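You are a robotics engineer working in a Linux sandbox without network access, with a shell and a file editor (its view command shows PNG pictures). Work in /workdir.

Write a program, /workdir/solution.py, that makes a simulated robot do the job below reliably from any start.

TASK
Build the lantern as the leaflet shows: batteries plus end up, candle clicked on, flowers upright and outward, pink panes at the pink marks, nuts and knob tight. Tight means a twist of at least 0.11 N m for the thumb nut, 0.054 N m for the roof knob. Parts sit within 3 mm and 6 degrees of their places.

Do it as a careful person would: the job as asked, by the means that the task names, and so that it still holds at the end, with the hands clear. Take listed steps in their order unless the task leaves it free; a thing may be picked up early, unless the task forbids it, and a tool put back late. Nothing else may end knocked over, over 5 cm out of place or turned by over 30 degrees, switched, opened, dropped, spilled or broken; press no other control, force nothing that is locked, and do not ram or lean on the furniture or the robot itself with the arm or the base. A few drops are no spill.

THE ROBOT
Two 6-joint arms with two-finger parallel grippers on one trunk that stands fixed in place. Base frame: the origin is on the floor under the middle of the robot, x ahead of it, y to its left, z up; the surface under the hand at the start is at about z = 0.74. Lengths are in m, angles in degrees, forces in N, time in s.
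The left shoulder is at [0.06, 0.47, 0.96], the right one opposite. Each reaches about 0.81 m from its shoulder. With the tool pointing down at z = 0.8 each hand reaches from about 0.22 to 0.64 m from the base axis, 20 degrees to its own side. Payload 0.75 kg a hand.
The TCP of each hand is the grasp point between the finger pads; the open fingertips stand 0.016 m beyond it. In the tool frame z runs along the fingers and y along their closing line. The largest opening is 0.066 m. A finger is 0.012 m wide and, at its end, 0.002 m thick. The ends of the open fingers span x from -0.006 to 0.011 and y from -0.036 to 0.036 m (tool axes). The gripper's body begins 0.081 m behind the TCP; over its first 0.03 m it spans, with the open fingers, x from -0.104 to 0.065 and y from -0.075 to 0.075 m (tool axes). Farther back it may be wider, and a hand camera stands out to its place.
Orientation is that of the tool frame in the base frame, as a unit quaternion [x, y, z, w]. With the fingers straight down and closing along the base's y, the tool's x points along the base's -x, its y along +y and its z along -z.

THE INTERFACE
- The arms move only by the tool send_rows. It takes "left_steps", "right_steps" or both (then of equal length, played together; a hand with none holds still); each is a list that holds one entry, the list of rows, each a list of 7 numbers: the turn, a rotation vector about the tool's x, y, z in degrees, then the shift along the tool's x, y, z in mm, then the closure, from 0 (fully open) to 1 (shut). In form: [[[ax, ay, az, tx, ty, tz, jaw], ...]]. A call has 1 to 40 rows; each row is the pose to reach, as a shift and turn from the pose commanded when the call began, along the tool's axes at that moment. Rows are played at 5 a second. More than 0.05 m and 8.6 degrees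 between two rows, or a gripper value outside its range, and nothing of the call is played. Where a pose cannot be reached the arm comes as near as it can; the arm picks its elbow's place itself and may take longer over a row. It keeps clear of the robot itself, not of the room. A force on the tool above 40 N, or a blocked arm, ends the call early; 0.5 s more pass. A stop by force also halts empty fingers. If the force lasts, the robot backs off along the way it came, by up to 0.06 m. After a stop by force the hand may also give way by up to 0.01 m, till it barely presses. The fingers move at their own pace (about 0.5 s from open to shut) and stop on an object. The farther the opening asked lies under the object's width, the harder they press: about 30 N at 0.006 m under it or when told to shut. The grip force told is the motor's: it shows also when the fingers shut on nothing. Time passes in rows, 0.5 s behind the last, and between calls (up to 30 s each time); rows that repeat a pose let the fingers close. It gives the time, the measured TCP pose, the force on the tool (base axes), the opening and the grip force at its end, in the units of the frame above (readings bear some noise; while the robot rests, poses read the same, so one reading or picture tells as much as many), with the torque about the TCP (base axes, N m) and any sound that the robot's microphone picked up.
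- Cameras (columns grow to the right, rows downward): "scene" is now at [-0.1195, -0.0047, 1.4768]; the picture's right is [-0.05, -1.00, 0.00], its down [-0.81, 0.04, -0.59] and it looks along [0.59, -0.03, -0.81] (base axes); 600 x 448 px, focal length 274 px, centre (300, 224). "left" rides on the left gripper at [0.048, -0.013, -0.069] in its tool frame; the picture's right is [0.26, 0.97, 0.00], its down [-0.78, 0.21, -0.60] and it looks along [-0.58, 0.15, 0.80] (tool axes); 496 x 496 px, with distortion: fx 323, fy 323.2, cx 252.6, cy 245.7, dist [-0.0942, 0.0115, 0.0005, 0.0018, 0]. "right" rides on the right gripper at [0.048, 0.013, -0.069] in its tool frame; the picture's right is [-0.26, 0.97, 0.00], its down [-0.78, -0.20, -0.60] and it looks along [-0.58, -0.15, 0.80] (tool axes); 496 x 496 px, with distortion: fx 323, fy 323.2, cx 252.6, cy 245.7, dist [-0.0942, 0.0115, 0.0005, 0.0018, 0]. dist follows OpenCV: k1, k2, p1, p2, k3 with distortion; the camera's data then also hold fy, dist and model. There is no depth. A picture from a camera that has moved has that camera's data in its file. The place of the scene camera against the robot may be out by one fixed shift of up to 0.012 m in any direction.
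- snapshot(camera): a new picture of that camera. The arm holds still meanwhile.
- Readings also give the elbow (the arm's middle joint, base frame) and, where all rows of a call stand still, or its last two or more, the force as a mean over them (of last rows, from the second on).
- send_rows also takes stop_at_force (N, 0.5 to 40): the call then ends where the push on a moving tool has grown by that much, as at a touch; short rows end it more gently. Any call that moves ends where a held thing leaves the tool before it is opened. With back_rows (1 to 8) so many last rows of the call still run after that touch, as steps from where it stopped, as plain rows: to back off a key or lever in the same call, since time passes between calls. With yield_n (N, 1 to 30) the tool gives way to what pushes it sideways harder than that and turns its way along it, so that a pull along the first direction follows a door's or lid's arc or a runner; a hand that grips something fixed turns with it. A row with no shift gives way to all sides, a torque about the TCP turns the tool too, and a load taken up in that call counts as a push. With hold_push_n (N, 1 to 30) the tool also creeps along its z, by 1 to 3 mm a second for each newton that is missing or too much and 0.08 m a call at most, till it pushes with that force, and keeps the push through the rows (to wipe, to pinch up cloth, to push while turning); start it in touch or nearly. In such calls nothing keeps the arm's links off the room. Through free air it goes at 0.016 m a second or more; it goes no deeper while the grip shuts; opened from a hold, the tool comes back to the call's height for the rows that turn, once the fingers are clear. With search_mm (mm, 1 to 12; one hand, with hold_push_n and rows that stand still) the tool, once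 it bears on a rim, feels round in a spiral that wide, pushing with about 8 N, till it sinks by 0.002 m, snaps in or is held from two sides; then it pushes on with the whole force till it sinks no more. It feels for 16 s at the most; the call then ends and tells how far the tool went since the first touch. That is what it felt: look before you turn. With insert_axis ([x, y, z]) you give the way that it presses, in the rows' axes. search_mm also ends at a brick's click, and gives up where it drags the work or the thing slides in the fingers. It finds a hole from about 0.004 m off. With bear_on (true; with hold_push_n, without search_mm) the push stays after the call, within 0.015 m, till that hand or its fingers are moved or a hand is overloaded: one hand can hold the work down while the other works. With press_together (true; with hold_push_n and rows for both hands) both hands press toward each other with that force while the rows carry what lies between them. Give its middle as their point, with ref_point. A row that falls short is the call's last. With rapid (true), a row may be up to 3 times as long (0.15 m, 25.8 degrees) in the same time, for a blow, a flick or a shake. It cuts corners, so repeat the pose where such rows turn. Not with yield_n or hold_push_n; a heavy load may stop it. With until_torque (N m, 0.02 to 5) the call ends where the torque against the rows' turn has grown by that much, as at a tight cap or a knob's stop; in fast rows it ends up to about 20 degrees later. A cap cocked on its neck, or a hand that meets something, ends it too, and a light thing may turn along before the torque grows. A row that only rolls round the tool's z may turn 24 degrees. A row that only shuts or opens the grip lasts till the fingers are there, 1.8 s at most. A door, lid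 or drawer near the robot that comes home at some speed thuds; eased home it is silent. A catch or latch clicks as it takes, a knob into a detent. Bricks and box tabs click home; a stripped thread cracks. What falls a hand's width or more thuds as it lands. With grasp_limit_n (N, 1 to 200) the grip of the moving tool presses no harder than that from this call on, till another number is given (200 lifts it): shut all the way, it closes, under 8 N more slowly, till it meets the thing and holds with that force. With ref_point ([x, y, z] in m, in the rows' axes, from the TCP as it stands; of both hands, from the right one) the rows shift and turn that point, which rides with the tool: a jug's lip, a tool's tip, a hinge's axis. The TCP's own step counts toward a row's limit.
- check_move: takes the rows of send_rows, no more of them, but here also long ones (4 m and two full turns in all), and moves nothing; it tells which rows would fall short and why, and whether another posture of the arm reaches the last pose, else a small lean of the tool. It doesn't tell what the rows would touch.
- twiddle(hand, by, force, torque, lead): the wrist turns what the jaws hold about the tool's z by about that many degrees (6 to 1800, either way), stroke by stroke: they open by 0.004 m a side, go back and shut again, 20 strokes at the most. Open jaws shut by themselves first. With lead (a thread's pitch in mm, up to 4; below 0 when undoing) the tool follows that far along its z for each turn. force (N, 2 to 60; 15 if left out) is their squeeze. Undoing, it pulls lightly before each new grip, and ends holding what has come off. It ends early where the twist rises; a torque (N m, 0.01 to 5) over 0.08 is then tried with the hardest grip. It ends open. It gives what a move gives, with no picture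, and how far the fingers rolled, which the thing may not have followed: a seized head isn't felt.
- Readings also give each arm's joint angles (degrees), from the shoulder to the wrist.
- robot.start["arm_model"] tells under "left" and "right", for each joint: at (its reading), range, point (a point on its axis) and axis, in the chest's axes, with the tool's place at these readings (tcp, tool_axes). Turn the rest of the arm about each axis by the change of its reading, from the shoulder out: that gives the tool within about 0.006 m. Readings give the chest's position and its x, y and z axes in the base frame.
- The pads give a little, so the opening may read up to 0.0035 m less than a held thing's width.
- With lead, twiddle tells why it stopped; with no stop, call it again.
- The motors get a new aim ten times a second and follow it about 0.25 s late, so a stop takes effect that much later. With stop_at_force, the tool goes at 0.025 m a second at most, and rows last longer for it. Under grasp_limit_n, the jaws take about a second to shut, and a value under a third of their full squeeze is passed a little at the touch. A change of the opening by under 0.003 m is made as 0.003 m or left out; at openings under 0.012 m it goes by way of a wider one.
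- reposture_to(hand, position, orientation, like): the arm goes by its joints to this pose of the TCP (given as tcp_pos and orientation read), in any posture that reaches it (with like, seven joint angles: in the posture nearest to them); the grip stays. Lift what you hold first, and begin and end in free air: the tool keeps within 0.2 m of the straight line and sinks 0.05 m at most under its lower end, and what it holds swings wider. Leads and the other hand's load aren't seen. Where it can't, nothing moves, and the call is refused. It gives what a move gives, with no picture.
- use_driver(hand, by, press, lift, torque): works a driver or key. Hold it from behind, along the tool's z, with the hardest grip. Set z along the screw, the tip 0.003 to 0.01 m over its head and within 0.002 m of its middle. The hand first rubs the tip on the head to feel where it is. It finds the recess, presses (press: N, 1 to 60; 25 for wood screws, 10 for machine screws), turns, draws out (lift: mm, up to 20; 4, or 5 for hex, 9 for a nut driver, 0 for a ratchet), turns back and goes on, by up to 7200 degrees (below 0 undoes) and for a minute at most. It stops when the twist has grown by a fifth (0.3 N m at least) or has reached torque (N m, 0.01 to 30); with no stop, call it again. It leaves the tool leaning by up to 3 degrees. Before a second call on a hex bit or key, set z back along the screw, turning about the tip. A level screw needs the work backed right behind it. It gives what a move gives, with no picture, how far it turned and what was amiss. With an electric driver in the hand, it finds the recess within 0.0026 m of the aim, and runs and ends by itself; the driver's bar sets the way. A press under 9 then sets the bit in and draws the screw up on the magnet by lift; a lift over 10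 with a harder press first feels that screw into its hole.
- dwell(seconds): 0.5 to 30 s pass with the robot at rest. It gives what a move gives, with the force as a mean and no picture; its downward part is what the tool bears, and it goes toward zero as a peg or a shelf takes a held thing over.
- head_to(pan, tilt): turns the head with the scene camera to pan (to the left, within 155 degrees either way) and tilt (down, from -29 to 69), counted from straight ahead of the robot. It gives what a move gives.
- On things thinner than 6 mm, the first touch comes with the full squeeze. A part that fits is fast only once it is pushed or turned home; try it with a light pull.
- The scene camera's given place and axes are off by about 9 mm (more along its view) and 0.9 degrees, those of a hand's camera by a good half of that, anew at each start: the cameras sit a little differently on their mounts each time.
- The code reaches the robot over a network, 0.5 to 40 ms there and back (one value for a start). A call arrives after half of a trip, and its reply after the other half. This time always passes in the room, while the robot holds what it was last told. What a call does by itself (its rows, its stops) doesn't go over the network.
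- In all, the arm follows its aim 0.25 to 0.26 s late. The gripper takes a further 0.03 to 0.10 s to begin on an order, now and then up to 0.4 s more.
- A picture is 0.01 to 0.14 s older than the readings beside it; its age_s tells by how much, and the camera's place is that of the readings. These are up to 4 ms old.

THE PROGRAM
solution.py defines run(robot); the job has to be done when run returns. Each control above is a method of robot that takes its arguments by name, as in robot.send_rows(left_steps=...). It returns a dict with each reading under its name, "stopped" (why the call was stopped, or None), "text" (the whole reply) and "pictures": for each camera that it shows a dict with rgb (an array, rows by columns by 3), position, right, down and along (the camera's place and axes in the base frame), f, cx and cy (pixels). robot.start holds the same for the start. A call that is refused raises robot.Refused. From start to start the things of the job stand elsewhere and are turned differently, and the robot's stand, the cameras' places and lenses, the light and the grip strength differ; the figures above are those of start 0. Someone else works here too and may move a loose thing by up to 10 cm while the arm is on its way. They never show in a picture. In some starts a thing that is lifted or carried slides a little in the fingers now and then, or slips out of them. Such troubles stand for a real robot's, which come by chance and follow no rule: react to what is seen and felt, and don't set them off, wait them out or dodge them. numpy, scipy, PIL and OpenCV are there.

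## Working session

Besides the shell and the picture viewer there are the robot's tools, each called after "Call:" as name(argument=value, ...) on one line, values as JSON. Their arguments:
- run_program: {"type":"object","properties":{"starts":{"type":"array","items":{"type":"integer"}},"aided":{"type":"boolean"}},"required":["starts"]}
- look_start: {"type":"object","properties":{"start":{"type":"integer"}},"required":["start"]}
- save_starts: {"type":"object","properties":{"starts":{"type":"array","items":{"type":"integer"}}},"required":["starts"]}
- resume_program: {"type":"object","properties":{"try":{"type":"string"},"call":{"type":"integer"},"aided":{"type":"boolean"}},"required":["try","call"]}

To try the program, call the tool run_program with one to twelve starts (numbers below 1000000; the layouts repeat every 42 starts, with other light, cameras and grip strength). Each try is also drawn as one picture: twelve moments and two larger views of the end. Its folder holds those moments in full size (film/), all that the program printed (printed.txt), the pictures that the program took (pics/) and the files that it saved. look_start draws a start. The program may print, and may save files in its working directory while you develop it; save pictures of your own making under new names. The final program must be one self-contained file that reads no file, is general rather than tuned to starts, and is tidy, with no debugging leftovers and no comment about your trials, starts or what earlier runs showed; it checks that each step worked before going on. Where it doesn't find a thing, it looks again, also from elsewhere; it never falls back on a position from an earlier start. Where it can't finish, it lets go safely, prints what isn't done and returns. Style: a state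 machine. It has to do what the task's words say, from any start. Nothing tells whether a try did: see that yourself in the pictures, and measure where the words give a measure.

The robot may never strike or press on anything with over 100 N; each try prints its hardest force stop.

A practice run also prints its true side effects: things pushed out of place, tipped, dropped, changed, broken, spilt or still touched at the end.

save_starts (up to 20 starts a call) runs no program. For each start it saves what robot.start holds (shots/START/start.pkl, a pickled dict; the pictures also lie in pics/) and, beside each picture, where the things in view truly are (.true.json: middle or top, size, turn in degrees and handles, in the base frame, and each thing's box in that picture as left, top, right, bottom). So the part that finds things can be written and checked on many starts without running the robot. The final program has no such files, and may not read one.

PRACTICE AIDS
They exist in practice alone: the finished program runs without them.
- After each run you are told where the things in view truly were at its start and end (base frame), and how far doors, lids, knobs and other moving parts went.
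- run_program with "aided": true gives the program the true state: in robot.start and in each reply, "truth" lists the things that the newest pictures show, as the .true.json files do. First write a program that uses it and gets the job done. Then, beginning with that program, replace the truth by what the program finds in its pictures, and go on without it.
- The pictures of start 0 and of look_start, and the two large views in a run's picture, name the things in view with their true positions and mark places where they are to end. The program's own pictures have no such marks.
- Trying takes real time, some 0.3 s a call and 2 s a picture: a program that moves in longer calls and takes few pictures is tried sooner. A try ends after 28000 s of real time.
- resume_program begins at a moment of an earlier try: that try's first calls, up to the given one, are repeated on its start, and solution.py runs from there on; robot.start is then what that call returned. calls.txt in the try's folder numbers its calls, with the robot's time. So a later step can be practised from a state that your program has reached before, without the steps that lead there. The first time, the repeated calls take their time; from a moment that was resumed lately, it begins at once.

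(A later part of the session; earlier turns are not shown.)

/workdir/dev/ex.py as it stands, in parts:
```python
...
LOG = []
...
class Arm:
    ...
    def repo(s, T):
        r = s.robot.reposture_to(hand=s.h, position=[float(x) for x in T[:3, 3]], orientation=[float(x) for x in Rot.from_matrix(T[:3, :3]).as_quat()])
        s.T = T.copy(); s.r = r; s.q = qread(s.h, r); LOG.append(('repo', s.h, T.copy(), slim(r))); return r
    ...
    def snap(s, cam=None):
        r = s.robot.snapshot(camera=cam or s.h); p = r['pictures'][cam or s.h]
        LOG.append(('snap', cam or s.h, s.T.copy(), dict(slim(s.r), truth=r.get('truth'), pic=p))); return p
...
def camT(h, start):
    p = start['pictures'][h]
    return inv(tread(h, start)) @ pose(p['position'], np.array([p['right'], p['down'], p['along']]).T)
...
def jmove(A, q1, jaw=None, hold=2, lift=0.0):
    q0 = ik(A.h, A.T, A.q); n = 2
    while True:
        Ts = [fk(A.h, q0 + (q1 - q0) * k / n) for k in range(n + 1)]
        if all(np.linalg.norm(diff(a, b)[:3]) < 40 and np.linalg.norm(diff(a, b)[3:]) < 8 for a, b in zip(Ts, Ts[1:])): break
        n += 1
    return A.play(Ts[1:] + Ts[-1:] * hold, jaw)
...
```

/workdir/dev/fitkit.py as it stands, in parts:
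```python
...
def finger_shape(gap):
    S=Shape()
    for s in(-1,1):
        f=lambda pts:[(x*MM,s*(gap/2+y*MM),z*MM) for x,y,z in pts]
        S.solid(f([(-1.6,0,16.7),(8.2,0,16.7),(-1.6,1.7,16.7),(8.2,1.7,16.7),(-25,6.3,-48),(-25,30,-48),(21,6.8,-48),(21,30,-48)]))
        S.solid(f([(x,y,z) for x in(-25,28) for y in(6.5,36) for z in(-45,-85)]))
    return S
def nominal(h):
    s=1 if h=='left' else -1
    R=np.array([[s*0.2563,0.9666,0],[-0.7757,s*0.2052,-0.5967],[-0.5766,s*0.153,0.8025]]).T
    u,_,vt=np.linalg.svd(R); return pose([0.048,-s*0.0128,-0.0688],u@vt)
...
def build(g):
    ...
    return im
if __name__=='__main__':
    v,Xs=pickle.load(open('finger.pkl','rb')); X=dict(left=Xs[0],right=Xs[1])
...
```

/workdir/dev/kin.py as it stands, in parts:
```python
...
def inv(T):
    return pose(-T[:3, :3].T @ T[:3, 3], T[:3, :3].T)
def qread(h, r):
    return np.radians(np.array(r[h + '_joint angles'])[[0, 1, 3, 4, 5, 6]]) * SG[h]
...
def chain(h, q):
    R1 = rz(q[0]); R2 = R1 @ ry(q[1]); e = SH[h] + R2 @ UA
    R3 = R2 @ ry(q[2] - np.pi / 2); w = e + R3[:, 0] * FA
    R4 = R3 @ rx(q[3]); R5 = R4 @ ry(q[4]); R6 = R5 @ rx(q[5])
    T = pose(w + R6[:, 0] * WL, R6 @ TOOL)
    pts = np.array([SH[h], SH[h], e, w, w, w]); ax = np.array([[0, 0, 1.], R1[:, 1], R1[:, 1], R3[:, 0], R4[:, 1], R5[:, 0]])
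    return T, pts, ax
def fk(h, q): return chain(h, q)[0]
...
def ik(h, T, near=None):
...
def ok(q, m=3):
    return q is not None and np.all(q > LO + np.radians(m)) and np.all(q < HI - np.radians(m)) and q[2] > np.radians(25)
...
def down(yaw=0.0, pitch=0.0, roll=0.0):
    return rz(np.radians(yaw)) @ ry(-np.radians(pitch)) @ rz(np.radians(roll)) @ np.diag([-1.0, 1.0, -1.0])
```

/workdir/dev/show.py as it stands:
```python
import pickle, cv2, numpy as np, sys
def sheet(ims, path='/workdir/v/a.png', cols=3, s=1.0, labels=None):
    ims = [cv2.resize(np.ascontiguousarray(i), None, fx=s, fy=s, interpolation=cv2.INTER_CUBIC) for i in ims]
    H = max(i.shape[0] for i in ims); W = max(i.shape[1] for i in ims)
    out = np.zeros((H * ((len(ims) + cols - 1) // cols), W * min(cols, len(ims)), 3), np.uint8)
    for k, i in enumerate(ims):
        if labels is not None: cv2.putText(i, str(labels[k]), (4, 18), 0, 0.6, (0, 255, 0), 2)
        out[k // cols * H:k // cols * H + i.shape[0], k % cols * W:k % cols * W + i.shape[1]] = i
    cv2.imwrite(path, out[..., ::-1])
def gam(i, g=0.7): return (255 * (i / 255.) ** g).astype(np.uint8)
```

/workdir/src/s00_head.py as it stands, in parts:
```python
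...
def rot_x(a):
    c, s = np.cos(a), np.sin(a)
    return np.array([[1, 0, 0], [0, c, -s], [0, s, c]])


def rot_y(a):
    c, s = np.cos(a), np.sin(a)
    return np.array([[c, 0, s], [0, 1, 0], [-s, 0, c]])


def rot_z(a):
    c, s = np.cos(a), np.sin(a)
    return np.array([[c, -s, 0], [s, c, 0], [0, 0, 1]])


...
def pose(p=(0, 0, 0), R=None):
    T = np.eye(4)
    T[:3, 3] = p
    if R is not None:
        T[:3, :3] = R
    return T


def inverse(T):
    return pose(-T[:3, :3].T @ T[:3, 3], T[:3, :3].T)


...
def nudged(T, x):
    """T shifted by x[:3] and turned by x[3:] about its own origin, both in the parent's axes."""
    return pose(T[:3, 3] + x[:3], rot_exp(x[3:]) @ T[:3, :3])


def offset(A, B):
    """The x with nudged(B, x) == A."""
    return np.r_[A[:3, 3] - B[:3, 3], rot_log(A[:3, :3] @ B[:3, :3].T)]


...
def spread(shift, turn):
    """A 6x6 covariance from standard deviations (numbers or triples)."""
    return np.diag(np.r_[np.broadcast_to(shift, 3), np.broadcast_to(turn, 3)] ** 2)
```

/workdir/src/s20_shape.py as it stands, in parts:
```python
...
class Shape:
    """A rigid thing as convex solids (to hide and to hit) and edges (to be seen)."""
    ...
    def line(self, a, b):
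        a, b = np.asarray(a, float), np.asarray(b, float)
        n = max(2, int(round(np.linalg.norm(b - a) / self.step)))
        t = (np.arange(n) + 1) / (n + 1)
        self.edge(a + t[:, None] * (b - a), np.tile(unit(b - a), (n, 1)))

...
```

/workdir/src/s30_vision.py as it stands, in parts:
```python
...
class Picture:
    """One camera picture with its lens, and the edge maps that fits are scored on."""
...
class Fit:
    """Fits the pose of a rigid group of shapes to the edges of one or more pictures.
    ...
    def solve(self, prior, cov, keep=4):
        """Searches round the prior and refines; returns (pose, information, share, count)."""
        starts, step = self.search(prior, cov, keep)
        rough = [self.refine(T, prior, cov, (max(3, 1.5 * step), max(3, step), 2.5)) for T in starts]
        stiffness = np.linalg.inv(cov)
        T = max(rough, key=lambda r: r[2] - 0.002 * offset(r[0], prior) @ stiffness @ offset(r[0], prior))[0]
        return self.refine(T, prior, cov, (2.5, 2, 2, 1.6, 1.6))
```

View /workdir/v/a.png

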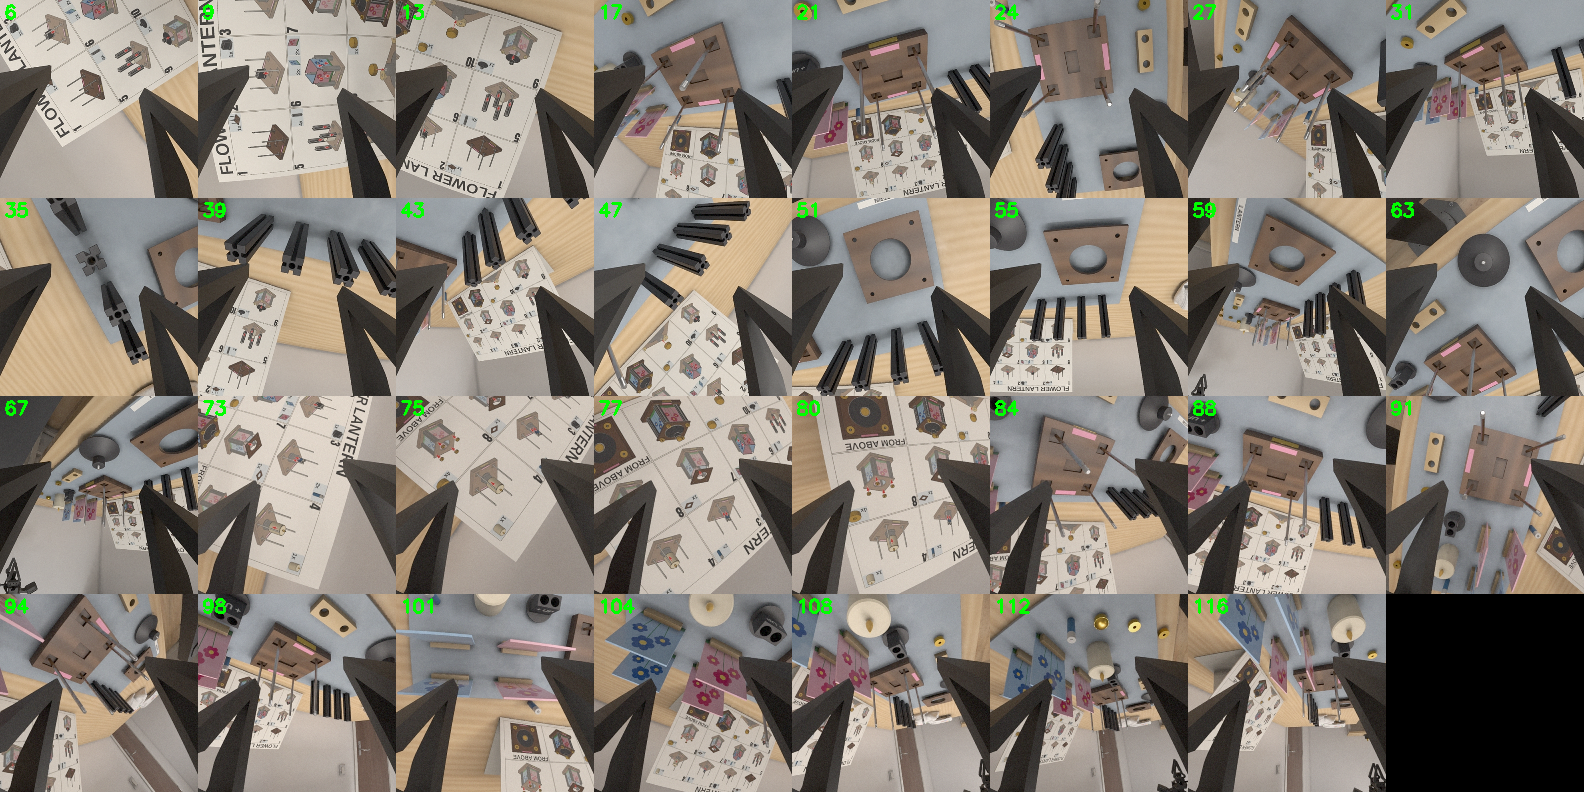

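```bash
cd /workdir; cat > solution.py <<'EOF'
import sys; sys.path.insert(0, '/workdir/dev')
from ex import *
BODY = np.array([[-0.104, 0, -0.09], [0.065, 0, -0.09], [0, 0.075, -0.085], [0, -0.075, -0.085], [0, 0.036, 0.016], [0, -0.036, 0.016]])
def low(h, q):
    T, pts, _ = chain(h, q)
    return min((BODY @ T[:3, :3].T + T[:3, 3])[:, 2].min(), pts[3][2] - 0.05)
def run(robot):
    A = {h: Arm(robot, h) for h in ('left', 'right')}
    X = {h: camT(h, robot.start) for h in A}
    P = dict(left=pose([0.28, 0.40, 1.08], down()), right=pose([0.28, -0.40, 1.08], down()))
    for h in A: A[h].repo(P[h])
    tr = {t['name']: t for t in robot.start['truth']} if isinstance(robot.start.get('truth'), list) else {}
    rng = np.random.default_rng(1)
    for h, a in A.items():
        s = 1 if h == 'left' else -1
        n = 0
        while n < 30:
            p = np.array([rng.uniform(0.25, 0.6), s * rng.uniform(-0.15, 0.3) - 0.05, rng.uniform(0.93, 1.08)])
            T = pose(p, down(-s * rng.uniform(-10, 90), rng.uniform(0, 85), rng.uniform(-180, 180)))
            q = ik(h, T)
            if not ok(q, 10): continue
            if abs(q[3]) > np.radians(110): continue
            C = T @ X[h]
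            b = inv(C) @ np.array([0.48, -0.05, 0.8, 1])
            if b[2] < 0.12 or b[2] > 0.3 or abs(b[0] / b[2]) > 0.35 or not -0.45 < b[1] / b[2] < 0.0: continue
            q0 = ik(h, a.T, a.q)
            if min(low(h, q0 + (q - q0) * t) for t in np.linspace(0, 1, 20)) < 0.935: continue
            if abs(q[4]) < 0.15: continue
            if jmove(a, q, hold=3) is None: continue
            a.snap(); n += 1
        q = ik(h, P[h]); a.repo(P[h])
    pickle.dump((robot.start, LOG), open('log.pkl', 'wb'))
EOF
cd dev; python -c "
import pickle,numpy as np
G,items=pickle.load(open('kit.pkl','rb'));print({k:round(float(v),1) for k,v in G.items()})
v,Xs=pickle.load(open('finger.pkl','rb'));print(v)
"; cat fitfinger.py
```

```text
{'bx': 480.1, 'by': -0.3, 'b': 149.8, 'bh': 21.6, 'rs': 50.1, 'pk': 23.4, 'pd': 4.0, 'cx': 25.1, 'cy': 42.9, 'cd': 4.0, 'mx': 67.0, 'mw': 10.2, 'ml': 50.4, 'rr': 2.8, 'rt': 152.7, 'rth': 147.0, 'fh': 3.6, 'fr': 36.0, 'rkx': 330.0, 'rky': -0.4, 'rkw': 29.8, 'rkl': 83.9, 'rkh': 13.5, 'rko': 25.0, 'rkr': 7.7, 'm0': 275.8, 'm1': 594.3, 'm2': -408.1, 'm3': 389.8, 'gw': 4.8, 'gd': 4.9, 'pb': 3.5, 'pw': 21.5, 'fw': 131.8, 'fz': 20.0, 'ph': 120.0}
[-1.61624675e-03 -8.10894058e-05  1.66811492e-02  8.19570534e-03
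  3.78938884e-05  1.68955262e-02  1.89540860e-03  1.86182093e-03
 -7.38404802e-04 -2.01440653e-02  5.05783977e-03  1.80902408e-02
  5.55378221e-03  1.85144806e-02  2.47166029e-02  8.62967558e-03
  5.32225722e-03 -1.02755596e-02  5.17044408e-03  1.66901002e-03]
import sys; sys.path.insert(0,'../src')
from s30_vision import *
import pickle
from scipy.optimize import least_squares
np.set_printoptions(precision=4,suppress=True,linewidth=200)
def nominal(h):
    s=1 if h=='left' else -1
    R=np.array([[s*0.2563,0.9666,0],[-0.7757,s*0.2052,-0.5967],[-0.5766,s*0.153,0.8025]]).T
    u,_,vt=np.linalg.svd(R); return pose([0.048,-s*0.0128,-0.0688],u@vt)
L=pickle.load(open('../runs/008_start9/log.pkl','rb'))
pic=Picture(L[5][3]['pic'])
obs={ (0.066,-1):dict(B=(124.5,164),A=(124.5,197),C=(0,435),H=(93,215),HP=(0,280),HM=(0,382),O=(0,182)),
(0.066,1):dict(B=(346,216),A=(333.5,241),C=(371,495),H=(357,270),D=(475,340),O=(495,311),HP=(463,403),HM=(397,495)),
(0.026,-1):dict(B=(195,179),A=(191.5,207),C=(87,495),H=(173,233),HP=(89,354),D=(100,281),O=(0,233)),
(0.026,1):dict(B=(283.5,201),A=(273.5,229),C=(286,495),H=(288,256),D=(365,322),O=(455,332),HP=(366,401))}
def hit(X,g,s,uv):
    d=X[:3,:3]@pic.rays([uv])[0]; return X[:3,3]+d*(s*g/2-X[1,3])/d[1]
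def res(x):
    X=nudged(nominal('left'),x[:6]); P=dict(A=x[6:8],B=x[8:10],H=x[10:12]); r=[]
    for (g,s),o in obs.items():
        for k in P: r+=list(pic.project(apply(inverse(X),[P[k][0],s*g/2,P[k][1]]))-o[k])
    return np.r_[r,x[:3]/0.003,x[3:6]/0.005]
x=least_squares(res,[0]*6+[-.006,.016,.006,.016,0,0]).x
print(x,res(x))
X=nudged(nominal('left'),x[:6])
for (g,s),o in obs.items(): print(g,s,{k:(hit(X,g,s,v)[[0,2]]*1000).round(1) for k,v in o.items() if k!='O'})
print('----')
names=['A','B','H','C','D','O','HP','HM']
def pts(v):
    P=dict(A=v[0:3],B=v[3:6],H=v[6:9])
    for i,k in enumerate(['C','D','O','HP','HM']): P[k]=np.r_[v[9+2*i:11+2*i],-0.035]
    P['B2']=P['B']+[0,v[19],0]
    return P
LINES=dict(C=('A','C'),D=('B','D'),O=('B2','O'),HP=('H','HP'),HM=('H','HM'),T=('A','B'))
def place(p,g,s): return np.array([p[0],s*(g/2+p[1]),p[2]])
def res(x):
    X=nudged(nominal('left'),x[:6]); P=pts(x[6:]); r=[]
    for (g,s),o in obs.items():
        Q={k:apply(inverse(X),place(p,g,s)) for k,p in P.items()}
        for k in o:
            if k in 'ABH': r+=list(pic.project(Q[k])-o[k])
            else:
                n=unit(np.cross(Q[LINES[k][0]],Q[LINES[k][1]])); r.append(323*n@pic.rays([o[k]])[0])
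    return np.r_[r,x[:3]/0.003,x[3:6]/0.005,(x[25]-0.0012)/0.0002]
v0=[-.005,0,.016,.006,0,.016,0.002,0.002,-0.005,-.014,.003,.02,.003,.02,.015,.01,.003,-.005,.003,.0012]
x=least_squares(res,[0]*6+v0,x_scale=1e-3).x
print(x[:6],np.abs(res(x)).max()); print({k:(p*1000).round(1) for k,p in pts(x[6:]).items()})
v=x[6:].copy()
def samples(v,g):
    P=pts(v);out=[];tan=[]
    for s in(-1,1):
        for k,(a,b) in LINES.items():
            a,b=place(P[a],g,s),place(P[b],g,s); t=np.linspace(.06,.9,24)[:,None] if k!='T' else np.linspace(.15,.85,10)[:,None]
            out.append(a+t*(b-a));tan.append(np.tile(unit(b-a),(len(t),1)))
    return np.vstack(out),np.vstack(tan)
cams=[]
for st in (4,9,0):
    L=pickle.load(open(f'../runs/008_start{st}/log.pkl','rb'))
    for h,ns in (('left',(6,10,14,18)),('right',(8,12,16,20))):
        cams.append((h,[(Picture(L[n-1][3]['pic']),L[n-1][3][h+'_finger_gap']) for n in ns]))
for st in range(48):
    if st in(4,9,0): continue
    d=pickle.load(open(f'../shots/{st}/start.pkl','rb'))
    for h in HANDS: cams.append((h,[(Picture(d['pictures'][h]),d[h+'_finger_gap'])]))
def shape(v,g):
    S=Shape(); S.edge(*samples(v,g)); return S
Xs=[]
for h,ims in cams:
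    p,g=ims[0]
    T,info,sh,n=Fit([(p,nominal(h),[])],[(shape(v,g),np.eye(4))]).solve(np.eye(4),spread(0.004,0.005))
    Xs.append(inverse(T)@nominal(h)); p.maps={}
for it,reach in enumerate((4,3,2,2,1.6)):
    N=20+6*len(cams); H=np.zeros((N,N)); b=np.zeros(N); rms=[]
    for c,(h,ims) in enumerate(cams):
        for p,g in ims:
            def uvf(v,X): return p.project(apply(inverse(X),samples(v,g)[0]))
            P,D=samples(v,g); uv=uvf(v,Xs[c]); t=unit(p.project(apply(inverse(Xs[c]),P+1e-5*D))-uv); n=t@[[0,1],[-1,0]]
            gap,w=p.find_edges(uv,n,reach); w=w*p.inside(apply(inverse(Xs[c]),P))/(1+(gap/(0.4*reach))**2)**2*(1 if len(ims)>1 else 0.3)
            J=[((uvf(v+1e-6*e,Xs[c])-uv)*n).sum(1)/1e-6 for e in np.eye(20)]+[((uvf(v,nudged(Xs[c],1e-6*e))-uv)*n).sum(1)/1e-6 for e in np.eye(6)]
            J=np.array(J).T; idx=np.r_[0:20,20+6*c:26+6*c]
            H[np.ix_(idx,idx)]+=(J.T*w)@J; b[idx]+=(J.T*w)@gap; rms.append((np.sqrt((w*gap**2).sum()/w.sum()),w.mean()))
        S=np.linalg.inv(spread(0.003,0.005)); i=slice(20+6*c,26+6*c); H[i,i]+=S; b[i]-=S@offset(Xs[c],nominal(h))
    H[:20,:20]+=np.eye(20)*1e4
    x=np.linalg.solve(H,b); v+=x[:20]; Xs=[nudged(X,x[20+6*c:26+6*c]) for c,X in enumerate(Xs)]
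    print(reach,np.mean(rms[:24],0),np.mean(rms[24:],0))
print({k:(p*1000).round(2) for k,p in pts(v).items()})
E=np.array([offset(X,nominal(h)) for X,(h,_) in zip(Xs,cams)])*[1e3,1e3,1e3,57.3,57.3,57.3]
print(E[:6]); print('mean',E.mean(0),'sd',E.std(0),'max',np.abs(E).max(0))
Ec=np.array([nominal(h)[:3,:3].T@e[:3] for e,(h,_) in zip(E,cams)]); print('cam axes sd',Ec.std(0))
pickle.dump((v,Xs[:6]),open('finger.pkl','wb'))
```

Call:
run_program(starts=[0,4,9,13], aided=true)

```text
start 0: the program ran to its end; ended at 298 s after 127 calls; force stops 0; side effects: none; picture: runs/009_start0/film.png
truly, at the start (base frame, m): battery holder middle [0.648, -0.26, 0.763], turned 127.0 degrees; corner post middle [0.545, 0.15, 0.811], turned -90.0 degrees; corner post middle [0.545, 0.21, 0.811], turned -90.0 degrees; corner post middle [0.545, 0.27, 0.811], turned -90.0 degrees; corner post middle [0.545, 0.33, 0.811], turned -90.0 degrees; pink flower pane middle [0.553, -0.18, 0.807], turned -90.0 degrees; blue flower pane middle [0.553, -0.31, 0.807], turned -90.0 degrees; pink flower pane middle [0.483, -0.18, 0.807], turned -90.0 degrees; blue flower pane middle [0.483, -0.31, 0.807], turned -90.0 degrees; top frame middle [0.39, 0.3, 0.768], turned -90.0 degrees; lantern roof middle [0.385, 0.155, 0.778], turned -90.0 degrees; candle middle [0.394, -0.304, 0.778], turned -74.0 degrees; thumb nut middle [0.281, -0.051, 0.757], turned -53.0 degrees; thumb nut middle [0.277, -0.149, 0.757], turned -68.0 degrees; thumb nut middle [0.249, -0.205, 0.746], turned 11.0 degrees; thumb nut middle [0.31, -0.314, 0.757], turned 146.0 degrees
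truly, at the end (base frame, m): battery holder middle [0.648, -0.26, 0.763], turned 127.0 degrees; battery middle [0.523, -0.157, 0.776], turned 93.0 degrees; corner post middle [0.545, 0.15, 0.811], turned -90.0 degrees; corner post middle [0.545, 0.21, 0.811], turned -90.0 degrees; corner post middle [0.545, 0.27, 0.811], turned -90.0 degrees; corner post middle [0.545, 0.33, 0.811], turned -90.0 degrees; pink flower pane middle [0.553, -0.18, 0.807], turned -90.0 degrees; blue flower pane middle [0.553, -0.31, 0.807], turned -90.0 degrees; pink flower pane middle [0.483, -0.18, 0.807], turned -90.0 degrees; blue flower pane middle [0.483, -0.31, 0.807], turned -90.0 degrees; top frame middle [0.39, 0.3, 0.768], turned -90.0 degrees; lantern roof middle [0.385, 0.155, 0.778], turned -90.0 degrees; candle middle [0.394, -0.304, 0.778], turned -74.0 degrees; thumb nut middle [0.281, -0.051, 0.757], turned -53.0 degrees; thumb nut middle [0.277, -0.149, 0.757], turned -68.0 degrees; thumb nut middle [0.249, -0.205, 0.746], turned 11.0 degrees

start 4: the program ran to its end; ended at 294 s after 127 calls; force stops 0; side effects: none; picture: runs/009_start4/film.png
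truly, at the start (base frame, m): battery holder middle [0.405, -0.15, 0.774], turned -90.0 degrees; battery middle [0.605, -0.13, 0.765], turned 124.0 degrees; battery middle [0.415, -0.339, 0.776], turned -174.0 degrees; corner post middle [0.545, 0.15, 0.811], turned -90.0 degrees; corner post middle [0.545, 0.21, 0.811], turned -90.0 degrees; corner post middle [0.545, 0.27, 0.811], turned -90.0 degrees; corner post middle [0.545, 0.33, 0.811], turned -90.0 degrees; pink flower pane middle [0.553, -0.18, 0.807], turned -90.0 degrees; blue flower pane middle [0.553, -0.31, 0.807], turned -90.0 degrees; pink flower pane middle [0.483, -0.18, 0.807], turned -90.0 degrees; blue flower pane middle [0.483, -0.31, 0.807], turned -90.0 degrees; top frame middle [0.39, 0.3, 0.768], turned -90.0 degrees; lantern roof middle [0.312, 0.159, 0.778], turned -95.0 degrees; candle middle [0.405, -0.245, 0.793], turned 90.0 degrees; thumb nut middle [0.326, -0.091, 0.757], turned -140.0 degrees; thumb nut middle [0.261, -0.213, 0.746], turned 106.0 degrees
truly, at the end (base frame, m): battery holder middle [0.405, -0.15, 0.774], turned -90.0 degrees; battery middle [0.605, -0.13, 0.765], turned 124.0 degrees; battery middle [0.415, -0.339, 0.776], turned -174.0 degrees; corner post middle [0.545, 0.15, 0.811], turned -90.0 degrees; corner post middle [0.545, 0.21, 0.811], turned -90.0 degrees; corner post middle [0.545, 0.27, 0.811], turned -90.0 degrees; corner post middle [0.545, 0.33, 0.811], turned -90.0 degrees; pink flower pane middle [0.553, -0.18, 0.807], turned -90.0 degrees; blue flower pane middle [0.553, -0.31, 0.807], turned -90.0 degrees; pink flower pane middle [0.483, -0.18, 0.807], turned -90.0 degrees; blue flower pane middle [0.483, -0.31, 0.807], turned -90.0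 degrees; top frame middle [0.39, 0.3, 0.768], turned -90.0 degrees; lantern roof middle [0.312, 0.159, 0.778], turned -95.0 degrees; candle middle [0.405, -0.245, 0.793], turned 90.0 degrees; thumb nut middle [0.326, -0.091, 0.757], turned -140.0 degrees; thumb nut middle [0.261, -0.213, 0.746], turned 106.0 degrees

start 9: the program ran to its end; ended at 302 s after 127 calls; force stops 0; side effects: none; picture: runs/009_start9/film.png
truly, at the start (base frame, m): battery holder middle [0.455, -0.15, 0.774], turned -90.0 degrees; battery middle [0.334, -0.129, 0.776], turned 54.0 degrees; battery middle [0.673, -0.133, 0.747], turned 90.0 degrees; corner post middle [0.595, 0.15, 0.811], turned -90.0 degrees; corner post middle [0.595, 0.21, 0.811], turned -90.0 degrees; corner post middle [0.595, 0.27, 0.811], turned -90.0 degrees; corner post middle [0.595, 0.33, 0.811], turned -90.0 degrees; pink flower pane middle [0.603, -0.18, 0.807], turned -90.0 degrees; blue flower pane middle [0.603, -0.31, 0.807], turned -90.0 degrees; pink flower pane middle [0.533, -0.18, 0.807], turned -90.0 degrees; blue flower pane middle [0.533, -0.31, 0.807], turned -90.0 degrees; top frame middle [0.44, 0.3, 0.768], turned -90.0 degrees; lantern roof middle [0.387, 0.155, 0.778], turned 18.0 degrees; candle middle [0.455, -0.245, 0.793], turned 90.0 degrees; thumb nut middle [0.392, -0.067, 0.757], turned 26.0 degrees; thumb nut middle [0.313, -0.218, 0.751], turned -94.0 degrees
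truly, at the end (base frame, m): battery holder middle [0.455, -0.15, 0.774], turned -90.0 degrees; battery middle [0.334, -0.129, 0.776], turned 54.0 degrees; battery middle [0.673, -0.133, 0.747], turned 90.0 degrees; corner post middle [0.595, 0.15, 0.811], turned -90.0 degrees; corner post middle [0.595, 0.21, 0.811], turned -90.0 degrees; corner post middle [0.595, 0.27, 0.811], turned -90.0 degrees; corner post middle [0.595, 0.33, 0.811], turned -90.0 degrees; pink flower pane middle [0.603, -0.18, 0.807], turned -90.0 degrees; blue flower pane middle [0.603, -0.31, 0.807], turned -90.0 degrees; pink flower pane middle [0.533, -0.18, 0.807], turned -90.0 degrees; blue flower pane middle [0.533, -0.31, 0.807], turned -90.0 degrees; top frame middle [0.44, 0.3, 0.768], turned -90.0 degrees; lantern roof middle [0.387, 0.155, 0.778], turned 18.0 degrees; candle middle [0.455, -0.245, 0.793], turned 90.0 degrees; thumb nut middle [0.392, -0.067, 0.757], turned 26.0 degrees; thumb nut middle [0.313, -0.218, 0.751], turned -94.0 degrees

start 13: the program ran to its end; ended at 298 s after 127 calls; force stops 0; side effects: none; picture: runs/009_start13/film.png
truly, at the start (base frame, m): battery holder middle [0.261, 0.046, 0.77], turned -128.0 degrees; battery middle [0.264, -0.185, 0.765], turned 125.0 degrees; battery middle [0.605, -0.124, 0.765], turned -123.0 degrees; corner post middle [0.545, 0.15, 0.811], turned -90.0 degrees; corner post middle [0.545, 0.21, 0.811], turned -90.0 degrees; corner post middle [0.545, 0.27, 0.811], turned -90.0 degrees; corner post middle [0.545, 0.33, 0.811], turned -90.0 degrees; pink flower pane middle [0.553, -0.18, 0.807], turned -90.0 degrees; blue flower pane middle [0.553, -0.31, 0.807], turned -90.0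 degrees; pink flower pane middle [0.483, -0.18, 0.807], turned -90.0 degrees; blue flower pane middle [0.483, -0.31, 0.807], turned -90.0 degrees; top frame middle [0.39, 0.3, 0.768], turned -90.0 degrees; lantern roof middle [0.305, 0.163, 0.778], turned -104.0 degrees; candle middle [0.392, -0.211, 0.778], turned 156.0 degrees; thumb nut middle [0.335, -0.078, 0.757], turned 5.0 degrees; thumb nut middle [0.325, -0.19, 0.757], turned 90.0 degrees
truly, at the end (base frame, m): battery holder middle [0.261, 0.046, 0.77], turned -128.0 degrees; battery middle [0.264, -0.185, 0.765], turned 125.0 degrees; battery middle [0.605, -0.124, 0.765], turned -123.0 degrees; corner post middle [0.545, 0.15, 0.811], turned -90.0 degrees; corner post middle [0.545, 0.21, 0.811], turned -90.0 degrees; corner post middle [0.545, 0.27, 0.811], turned -90.0 degrees; corner post middle [0.545, 0.33, 0.811], turned -90.0 degrees; pink flower pane middle [0.553, -0.18, 0.807], turned -90.0 degrees; blue flower pane middle [0.553, -0.31, 0.807], turned -90.0 degrees; pink flower pane middle [0.483, -0.18, 0.807], turned -90.0 degrees; blue flower pane middle [0.483, -0.31, 0.807], turned -90.0 degrees; top frame middle [0.39, 0.3, 0.768], turned -90.0 degrees; lantern roof middle [0.305, 0.163, 0.778], turned -104.0 degrees; candle middle [0.392, -0.211, 0.778], turned 156.0 degrees; thumb nut middle [0.335, -0.078, 0.757], turned 5.0 degrees; thumb nut middle [0.325, -0.19, 0.757], turned 90.0 degrees
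```

```bash
cd /workdir/dev; cat > fitcal.py <<'EOF'
import sys; sys.path.insert(0,'../src')
from fitkit import *
import kin
G,_=pickle.load(open('kit.pkl','rb'))
G.update(bx=480,by=0,rky=0,rs=50)
FP=dict(A=(-1.62,-0.08,16.68),B=(8.2,0.04,16.9),B2=(8.2,1.71,16.9),H=(1.9,1.86,-0.74),C=(-20.14,5.06,-35),D=(18.09,5.55,-35),O=(18.51,24.72,-35),HP=(8.63,5.32,-35),HM=(-10.28,5.17,-35))
def fedges(g):
    S=Shape(2*MM)
    for s in(-1,1):
        f=lambda k:np.array([FP[k][0]*MM,s*(g/2+FP[k][1]*MM),FP[k][2]*MM])
        for a,b in(('A','C'),('B','D'),('B2','O'),('H','HP'),('H','HM'),('A','B')): S.line(f(a),f(b))
    return S
def run(path):
    start,L=pickle.load(open(path+'/log.pkl','rb'))
    fr=[t for t in start['truth'] if t['name']=='top frame'][0]['centre']; K=pose([fr[0]-0.39,fr[1]-0.30,0])
    S=build(G); FS=finger_shape(0.066); out={}
    CL=Shape()
    for x in(0.483,0.553):
        for y in(-0.18,-0.31): CL.box(x,y,0.751,0.864,0.008,0.087,False)
    for h in HANDS:
        sn=[l for l in L if l[0]=='snap' and l[1]==h]
        ps=[Picture(l[3]['pic']) for l in sn[:8]]
        T,info,sh,n=Fit([(p,nominal(h),[]) for p in ps],[(fedges(0.066),np.eye(4))]).solve(np.eye(4),spread(0.004,0.005))
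        X=inverse(T)@nominal(h); del ps
        items=[]; x=np.zeros(6); P=np.eye(6)*0.05**2
        for k,l in enumerate(sn):
            p=Picture(l[3]['pic']); q=kin.qread(h,l[3])
            C=kin.fk(h,q+x)@X; Ci=inverse(C)
            f=Fit([(p,np.eye(4),[(FS,inverse(X)),(CL,Ci@K)])],[(S,Ci@K)])
            T,info,sh,cnt=f.solve(np.eye(4),spread(0.007,0.04 if len(items)<3 else 0.025),10)
            C2=C@inverse(T)
            qt=kin.ik(h,C2@inverse(X),q)
            if sh>0.4:
                J=np.array([offset(kin.fk(h,q+x+1e-6*e)@X,C)/1e-6 for e in np.eye(6)]).T
                Kk=P@J.T@np.linalg.inv(J@P@J.T+spread(0.003,0.015)); x=x+Kk@offset(C2,C); P=P-Kk@J@P
                prev=[m for m in L[:[id(z) for z in L].index(id(l))] if m[1]==h and m[0]!='snap'][-2]
                items.append(dict(q=q,C=C2,info=info,share=sh,cmd=l[2],r={a:b for a,b in l[3].items() if a not in('pic','truth')},told=p.told,qprev=kin.qread(h,prev[3])))
            else: print('bad',h,k,sh,cnt)
        out[h]=(X,items); print(path,h,np.degrees(x),np.mean([i['share'] for i in items]))
    pickle.dump(out,open(path+'/cal.pkl','wb'))
if __name__=='__main__':
    for p in sys.argv[1:]: run(p)
EOF
time (python fitcal.py ../runs/009_start0 ../runs/009_start4 & python fitcal.py ../runs/009_start9 ../runs/009_start13; wait)
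```

```text
../runs/009_start9 left [ 0.1873  0.1556  0.0617 -0.2874  0.2404  0.1839] 0.7185836162139854
../runs/009_start9 right [ 1.0515  0.6466 -0.6929 -3.079   0.3815  1.079 ] 0.7169217752160023
../runs/009_start13 left [-0.8691  0.6462 -0.7553  2.9256  0.7364 -0.1373] 0.7457581136639931
../runs/009_start13 right [ 1.45    0.5237 -0.6828 -3.7956  0.3209 -0.0101] 0.7411867576498882
../runs/009_start0 left [ 2.2635  0.4298 -1.0025 -4.0994  2.8396  0.5303] 0.6883311535797937
../runs/009_start0 right [-0.8827  0.2688 -0.4702  1.5937  1.3164 -0.9977] 0.7166899086309445
../runs/009_start4 left [ 0.0802 -0.0708  0.1381 -0.0829 -0.0739  0.0444] 0.7341141400118495
bad right 19 0.3931872783159767 684
../runs/009_start4 right [-1.4443 -1.9878  2.3147  5.3861 -2.5203 -3.6483] 0.7010789019424633
real	0m46.950s
user	1m31.784s
sys	0m0.695s
```

```bash
cd /workdir/dev; cat > fitarm1.py <<'EOF'
import pickle,sys
sys.path.insert(0,'../src')
import kin
from fitkit import *
from scipy.optimize import least_squares
D=[(st,h,*pickle.load(open(f'../runs/009_start{st}/cal.pkl','rb'))[h]) for st in(0,4,9,13) for h in HANDS]
def grav(h,q):
    T,pts,ax=kin.chain(h,q)
    m=[(0.8,(pts[1]+pts[2])/2,2),(0.32,pts[2]+(pts[3]-pts[2])*0.35,3),(0.41,pts[2]+(pts[3]-pts[2])*0.8,4),(0.12,pts[3]+T[:3,2]*0.04,5),(0.55,pts[3]+T[:3,2]*0.11-T[:3,0]*0.012,6)]
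    return np.array([sum(np.cross(p-pts[j],[0,0,-9.8*w])@ax[j] for w,p,k in m if k>j) for j in range(6)])
if __name__=='__main__':
    import matplotlib; matplotlib.use('Agg'); import matplotlib.pyplot as plt
EOF
python -c "import matplotlib" ; cat > t.py <<'EOF'
from fitarm1 import *
for st,h,X,it in D:
    if (st,h) not in((0,'left'),(4,'right'),(4,'left')): continue
    print(st,h)
    for i in it[:22]:
        qt=kin.ik(h,i['C']@inverse(X),i['q']); qc=kin.ik(h,i['cmd'],i['q'])
        print(np.degrees(i['q']).round(0).astype(int),np.degrees(qt-i['q']).round(1),np.sign(i['q']-i['qprev']).astype(int),grav(h,i['q']).round(2)[1:])
EOF
python t.py
```

```text
0 left
[ -37   14   97  -36   34 -119] [ 2.4  0.5 -1.  -4.5  3.3  0.7] [-1  1 -1 -1 -1 -1] [ 5.73  3.39  0.17  0.25 -0.01]
[ -40   47   36  -27   75 -128] [ 2.2  2.2 -4.5 -3.9  4.9 -0.8] [-1  1 -1  1  1 -1] [ 8.03  3.44  0.23  0.19 -0.  ]
[-50  43  42   8  79 121] [ 2.2  1.2 -2.7 -4.1  3.7  0.6] [-1 -1  1  1  1  1] [ 7.79  3.39 -0.04  0.14  0.01]
[-50  33  72  14  46 127] [ 2.4  0.5 -1.2 -4.7  2.9  1. ] [-1 -1  1  1 -1  1] [ 7.18  3.44 -0.06  0.27  0.02]
[-58  43  39  10  72 -87] [ 2.3  1.  -2.2 -4.4  3.6  0.7] [-1  1 -1 -1  1 -1] [ 7.87  3.51 -0.17  0.28 -0.03]
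[ -39   39   63  -28   44 -110] [ 2.2  0.9 -2.1 -4.   3.8 -0.1] [ 1 -1  1 -1 -1 -1] [ 7.7   3.53  0.16  0.29 -0.02]
[-45  35  66 -23  56 -98] [ 2.3  0.8 -1.8 -4.1  3.7  0.2] [-1 -1  1  1  1  1] [ 7.33  3.46  0.15  0.22 -0.02]
[-50  21  90  13  28  90] [ 2.5  0.3 -0.9 -5.4  2.8  1.8] [-1 -1  1  1 -1  1] [ 6.31  3.46 -0.    0.4   0.04]
[-48  36  56   6  78  28] [ 2.3  1.  -2.2 -4.1  3.6  0.7] [ 1  1 -1 -1  1 -1] [ 7.38  3.43 -0.04  0.17  0.01]
[-54  36  52  20  79 152] [ 2.3  1.  -2.1 -4.2  3.3  0.9] [-1 -1 -1  1  1  1] [ 7.29  3.35 -0.19  0.09 -0.01]
[-46  25  86 -39  32 -97] [ 2.5  0.6 -1.1 -4.3  3.5  0.4] [ 1 -1  1 -1 -1 -1] [ 6.63  3.45  0.16  0.27 -0.02]
[-46  26  74   3  58  68] [ 2.4  0.6 -1.4 -4.4  3.1  0.8] [ 1  1 -1  1  1  1] [6.75 3.47 0.03 0.26 0.02]
[ -44   23   93  -53   22 -109] [ 2.5  0.5 -1.1 -3.5  3.5 -0.2] [ 1 -1  1 -1 -1 -1] [ 6.4   3.36  0.16  0.2  -0.01]
[-59  39  47  14  89  -9] [ 2.4  0.6 -1.4 -3.9  3.1  0.7] [-1  1 -1  1  1  1] [ 7.5   3.38 -0.16  0.12  0.01]
[-54  46  36   0  99 -27] [ 2.2  1.4 -2.9 -3.9  4.1  0.5] [ 1  1 -1 -1  1 -1] [ 7.79  3.28 -0.03  0.05  0.  ]
[-51  45  35  -3  93  33] [ 2.4  1.7 -3.6 -4.1  4.4  0.5] [ 1 -1 -1 -1 -1  1] [7.82 3.35 0.07 0.13 0.  ]
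[-63  24  79  13  48 -55] [ 2.4 -0.  -0.1 -4.3  2.2  0.9] [-1 -1  1  1 -1 -1] [ 6.64  3.52 -0.15  0.32 -0.02]
[-38  54  26 -10  87  94] [ 2.2  2.9 -5.8 -4.2  5.5 -0.2] [ 1  1 -1 -1  1  1] [8.24 3.35 0.18 0.15 0.02]
[-49  29  66  11  72 117] [ 2.3  0.7 -1.5 -4.2  3.1  0.8] [-1 -1  1  1 -1  1] [ 6.88  3.37 -0.06  0.11  0.01]
[-50  49  36   7  80 114] [ 2.3  1.6 -3.5 -4.1  4.2  0.7] [-1  1 -1 -1  1 -1] [ 8.07  3.39 -0.02  0.14  0.01]
[-43  45  39 -10  79 102] [ 2.2  1.8 -3.8 -4.1  4.5  0.2] [ 1 -1  1 -1 -1 -1] [7.91 3.42 0.18 0.17 0.02]
[-54  40  49   9  88  61] [ 2.4  1.1 -2.4 -3.9  3.7  0.7] [-1 -1  1  1  1 -1] [ 7.55  3.33 -0.05  0.07  0.01]
4 left
[ -37   15   97  -37   34 -118] [ 0.1 -0.1  0.1  0.2 -0.  -0.3] [-1  1 -1 -1 -1 -1] [ 5.75  3.39  0.17  0.24 -0.01]
[ -40   47   36  -27   75 -128] [ 0.1  0.1 -0.2 -0.1  0.1 -0.1] [-1  1 -1  1  1 -1] [ 8.03  3.44  0.23  0.19 -0.  ]
[-50  43  42   8  79 121] [ 0.1  0.1 -0.2 -0.2  0.1  0.1] [-1 -1  1  1  1  1] [ 7.77  3.39 -0.03  0.14  0.01]
[-51  32  72  14  46 127] [ 0.2 -0.1  0.1 -0.2  0.   0.2] [-1 -1  1  1 -1  1] [ 7.16  3.44 -0.06  0.27  0.02]
[-58  43  39  10  72 -87] [ 0.2  0.  -0.2 -0.2  0.2  0.1] [-1  1 -1 -1  1 -1] [ 7.87  3.51 -0.17  0.28 -0.03]
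[ -39   39   63  -28   44 -110] [ 0.1 -0.   0.2  0.  -0.1 -0.1] [ 1 -1  1 -1 -1 -1] [ 7.71  3.54  0.16  0.29 -0.02]
[-46  34  66 -23  56 -98] [ 0.1 -0.1  0.1  0.1  0.1 -0.1] [-1 -1  1  1  1  1] [ 7.3   3.46  0.15  0.22 -0.02]
[-50  20  91  13  28  90] [ 0.1 -0.1  0.1 -0.2  0.1  0.2] [-1 -1  1  1 -1  1] [ 6.29  3.46 -0.    0.41  0.04]
[-48  36  56   6  78  28] [ 0.1  0.1 -0.2 -0.1  0.1  0.1] [ 1  1 -1 -1  1 -1] [ 7.36  3.43 -0.03  0.17  0.01]
[-54  36  52  20  79 152] [ 0.1  0.2 -0.6 -0.2  0.4  0.3] [-1  0 -1  1  1  1] [ 7.29  3.35 -0.18  0.09 -0.01]
[-46  25  86 -39  32 -96] [ 0.1 -0.1  0.   0.4 -0.  -0.5] [ 1 -1  1 -1 -1 -1] [ 6.61  3.45  0.16  0.27 -0.02]
[-46  26  75   3  58  68] [ 0.1 -0.1  0.  -0.2  0.1  0.1] [ 1  1 -1  1  1  1] [6.73 3.47 0.03 0.26 0.02]
[ -44   23   93  -54   22 -109] [ 0.1 -0.1  0.1  0.5 -0.  -0.7] [ 1 -1  1 -1 -1 -1] [ 6.39  3.36  0.16  0.19 -0.  ]
[-59  38  47  14  89  -9] [ 0.1 -0.  -0.1 -0.1 -0.   0.1] [-1  1 -1  1  1  1] [ 7.49  3.38 -0.16  0.12  0.01]
[-54  45  36   0  99 -27] [ 0.1 -0.   0.1 -0.1 -0.1  0.1] [ 1  1 -1 -1  1 -1] [ 7.79  3.28 -0.03  0.05  0.  ]
[-51  45  35  -3  93  33] [ 0.1  0.4 -0.9 -0.2  0.6  0.1] [ 1 -1 -1 -1 -1  1] [7.82 3.35 0.07 0.14 0.  ]
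[-63  24  80  14  48 -56] [ 0.  -0.2  0.4  0.2 -0.3 -0.3] [-1 -1  1  1 -1 -1] [ 6.63  3.51 -0.15  0.32 -0.02]
[-38  53  28 -10  86  95] [ 0.2 -0.1 -0.  -0.2 -0.   0. ] [ 1  1 -1 -1  1  1] [8.22 3.36 0.18 0.15 0.02]
[-49  30  65  11  72 116] [ 0.  -0.  -0.1 -0.1  0.2  0.1] [-1 -1  1  1 -1  1] [ 6.89  3.37 -0.06  0.11  0.01]
[-50  49  37   7  80 114] [ 0.1  0.3 -0.6 -0.1  0.5  0.1] [-1  1 -1 -1  1 -1] [ 8.06  3.4  -0.02  0.14  0.01]
[-43  45  38 -11  79 102] [ 0.1  0.2 -0.4 -0.1  0.3  0. ] [ 1 -1  1 -1 -1 -1] [7.9  3.42 0.18 0.18 0.02]
[-54  40  48   9  88  61] [ 0.1  0.1 -0.3 -0.1  0.3  0.1] [-1 -1  1  1  1 -1] [ 7.56  3.33 -0.04  0.07  0.01]
4 right
[ 50  22  85  -3  44 159] [-1.4 -1.8  2.   5.4 -2.4 -3.7] [ 1  1 -1 -1 -1  1] [6.35 3.36 0.04 0.26 0.01]
[43 43 40  8 88 31] [-1.5 -3.3  5.1  5.5 -4.  -4. ] [-1  1 -1  1  1 -1] [ 7.77  3.39 -0.06  0.15  0.01]
[  47   19   80   -6   55 -156] [-1.5 -2.1  2.3  5.5 -2.6 -3.8] [ 1 -1  1 -1 -1 -1] [ 6.17  3.44  0.03  0.22 -0.01]
[  34   31   66   22   64 -151] [-1.9 -2.2  3.1  5.9 -2.8 -4.8] [-1  1 -1  1  1  1] [ 7.02  3.42 -0.25  0.15 -0.03]
[ 49  45  40   5  83 160] [-1.5 -3.4  5.3  5.5 -4.2 -4. ] [ 1  1 -1 -1  1  1] [ 7.8   3.33 -0.04  0.08 -0.  ]
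[ 36  35  55   7  84 -98] [-1.9 -2.6  3.9  5.7 -3.5 -4.4] [-1 -1  1  1  1 -1] [ 7.24  3.32 -0.14  0.06 -0.01]
[ 38  32  57  14  79 115] [-1.7 -2.2  2.9  5.4 -2.7 -4.1] [ 1 -1  1  1 -1  1] [ 7.08  3.37 -0.1   0.1   0.  ]
[  46   25   74   -7   73 -102] [-1.6 -2.1  2.6  5.6 -2.8 -3.8] [ 1 -1  1 -1 -1 -1] [ 6.45  3.3   0.01  0.07 -0.01]
[46 30 60  0 82 59] [-1.4 -2.1  2.4  5.3 -2.5 -3.6] [-1  1 -1  1  1  1] [6.94 3.39 0.06 0.12 0.01]
[ 55  13  97  -7  47 144] [-1.3 -1.8  1.6  5.4 -2.1 -3.6] [ 1 -1  1 -1 -1  1] [5.5  3.28 0.09 0.2  0.02]
[ 55   9  97 -15  56  44] [-1.2 -1.9  1.7  5.2 -2.2 -3.4] [ 1 -1  1 -1  1 -1] [5.27 3.37 0.16 0.22 0.  ]
[ 60   4 104 -19  35  61] [-0.9 -2.   1.8  4.4 -2.2 -2.5] [ 1 -1  1 -1 -1  1] [4.96 3.51 0.16 0.38 0.02]
[ 23  31  76  50  61 159] [-1.9 -1.7  2.6  6.  -2.  -5.4] [-1  1 -1  1  1  1] [ 6.87  3.28 -0.42 -0.   -0.04]
[ 46  32  57   0  91 -29] [-1.5 -2.7  3.9  5.6 -3.5 -3.9] [ 1  1 -1 -1  1 -1] [ 7.01  3.32 -0.03  0.06  0.  ]
[ 58  32  65 -14  66  38] [-1.1 -2.5  3.2  5.2 -3.2 -3.1] [ 1  1  1 -1 -1  1] [ 7.18  3.48  0.17  0.22 -0.  ]
[ 46  18  86   1  49 114] [-1.5 -1.8  1.9  5.4 -2.3 -3.8] [-1 -1  1  1 -1  1] [6.09 3.42 0.05 0.26 0.03]
[ 53  32  55  -8  78 113] [-1.4 -2.7  3.5  5.3 -3.3 -3.3] [ 1  1 -1 -1  1 -1] [7.1  3.4  0.15 0.14 0.02]
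[54 26 71 -4 80  8] [-1.3 -2.3  2.8  5.5 -3.1 -3.7] [ 1 -1  1  1  1 -1] [ 6.63  3.34  0.05  0.1  -0.  ]
[ 56  31  62 -13  76  80] [-1.3 -2.3  2.8  5.2 -2.9 -3.2] [ 1  1 -1 -1 -1  1] [7.04 3.4  0.2  0.13 0.01]
[47 37 48  1 95 49] [-1.5 -2.5  3.4  5.4 -3.1 -3.7] [-1  1  1  1  1 -1] [7.32 3.29 0.04 0.04 0.  ]
[51 29 71  2 66 80] [-1.3 -2.1  2.5  5.3 -2.8 -3.6] [ 1 -1  1  1 -1  1] [6.87 3.39 0.05 0.17 0.02]
[ 56  15  92  -7  69 -28] [-1.3 -2.1  2.1  5.6 -2.6 -3.6] [ 1 -1  1 -1  1 -1] [ 5.59  3.24  0.04  0.11 -0.01]Traceback (most recent call last):
  File "<string>", line 1, in <module>
    import matplotlib
ModuleNotFoundError: No module named 'matplotlib'
```

```bash
cd /workdir/dev; cat > t.py <<'EOF'
from fitarm1 import *
import itertools
def model(h,q,X,P,tau):
    g=lambda k,n:P.get(k,np.zeros(n))
    qq=q+g('off',6)+g('gain',6)*q+g('flex',6)*tau+g('sin',6)*np.sin(q)+g('cos',6)*np.cos(q)+g('lash',6)*np.tanh(tau/0.03)
    l=g('len',3)
    T=nudged(pose(kin.SH[h]),np.r_[g('bs',3),g('bt',2),0])
    ax=g('ax',8)
    T=T@pose((0,0,0),rot_z(qq[0])@rot_x(ax[0])@rot_y(qq[1]))@pose(kin.UA*(1+l[0]/0.306),rot_x(ax[1])@rot_z(ax[2])@rot_y(qq[2]-np.pi/2))@pose((0.3+l[1],0,0),rot_z(ax[3])@rot_x(qq[3])@rot_z(ax[4])@rot_y(qq[4])@rot_z(ax[5])@rot_x(qq[5]))@pose((kin.WL+l[2],0,0),kin.TOOL)
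    T=T@nudged(np.eye(4),np.r_[g('ts',3),g('tt',3)])
    return T@X
SD=dict(off=(6,.05),gain=(6,.02),flex=(6,.02),sin=(6,.02),cos=(6,.02),lash=(6,.01),len=(3,.003),bs=(3,.005),bt=(2,.02),ax=(8,.01),ts=(3,.002),tt=(3,.01))
def fit(h,X,it,keys):
    taus=[grav(h,i['q']) for i in it]
    def unp(x):
        P={};k=0
        for a in keys: P[a]=x[k:k+SD[a][0]]*SD[a][1];k+=SD[a][0]
        return P
    def res(x):
        P=unp(x); r=[]
        for i,t in zip(it,taus):
            e=offset(model(h,i['q'],X,P,t)@inverse(X),i['C']@inverse(X)); r.append(e*[1e3,1e3,1e3,200,200,200])
        return np.r_[np.concatenate(r),x*0.3]
    n=sum(SD[a][0] for a in keys); s=least_squares(res,np.zeros(n)); r=s.fun[:-n].reshape(-1,6)
    return unp(s.x),np.sqrt((r[:,:3]**2).mean()),np.sqrt((r[:,3:]**2).mean())/200*57.3
if __name__=='__main__':
  for keys in(['off'],['off','ts','tt'],['off','bs'],['off','bs','bt'],['off','ts','tt','bs','bt'],['off','ts','tt','len'],['off','ts','tt','flex'],['off','ts','tt','gain'],['off','ts','tt','ax'],['off','ts','tt','bs','bt','flex'],['off','ts','tt','bs','bt','lash'],['off','ts','tt','bs','bt','gain']):
    print(keys,' '.join('%.2f/%.2f'%fit(h,X,it,keys)[1:] for st,h,X,it in D))
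EOF
time python t.py
```

```text
['off'] 1.01/0.25 0.63/0.14 0.41/0.08 1.73/0.21 0.70/0.17 0.76/0.21 0.68/0.15 0.63/0.15
['off', 'ts', 'tt'] 0.92/0.23 0.55/0.10 0.36/0.06 1.67/0.22 0.66/0.15 0.65/0.13 0.67/0.13 0.51/0.12
['off', 'bs'] 0.50/0.09 0.53/0.12 0.36/0.07 0.65/0.13 0.70/0.14 0.62/0.17 0.44/0.08 0.49/0.10
['off', 'bs', 'bt'] 0.50/0.07 0.50/0.10 0.36/0.07 0.47/0.10 0.34/0.09 0.44/0.15 0.37/0.08 0.43/0.10
['off', 'ts', 'tt', 'bs', 'bt'] 0.46/0.07 0.42/0.08 0.34/0.06 0.39/0.09 0.30/0.06 0.38/0.07 0.37/0.07 0.37/0.08
['off', 'ts', 'tt', 'len'] 0.64/0.21 0.52/0.10 0.34/0.06 0.71/0.12 0.66/0.15 0.56/0.13 0.47/0.08 0.45/0.12
['off', 'ts', 'tt', 'flex'] 0.84/0.21 0.54/0.09 0.35/0.06 1.24/0.24 0.64/0.14 0.60/0.12 0.63/0.12 0.48/0.11
['off', 'ts', 'tt', 'gain'] 0.65/0.22 0.52/0.09 0.33/0.06 0.86/0.24 0.65/0.14 0.58/0.12 0.47/0.12 0.46/0.12
['off', 'ts', 'tt', 'ax'] 0.96/0.16 0.53/0.10 0.35/0.06 1.62/0.21 0.56/0.09 0.63/0.09 0.63/0.12 0.51/0.09
['off', 'ts', 'tt', 'bs', 'bt', 'flex'] 0.45/0.07 0.41/0.07 0.34/0.06 0.38/0.09 0.28/0.06 0.35/0.08 0.37/0.07 0.37/0.08
['off', 'ts', 'tt', 'bs', 'bt', 'lash'] 0.45/0.07 0.41/0.08 0.33/0.06 0.38/0.09 0.29/0.06 0.38/0.08 0.36/0.07 0.37/0.08
['off', 'ts', 'tt', 'bs', 'bt', 'gain'] 0.44/0.07 0.42/0.08 0.32/0.06 0.38/0.09 0.28/0.06 0.37/0.08 0.36/0.07 0.36/0.08
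real	0m33.283s
user	0m33.424s
sys	0m0.051s
```

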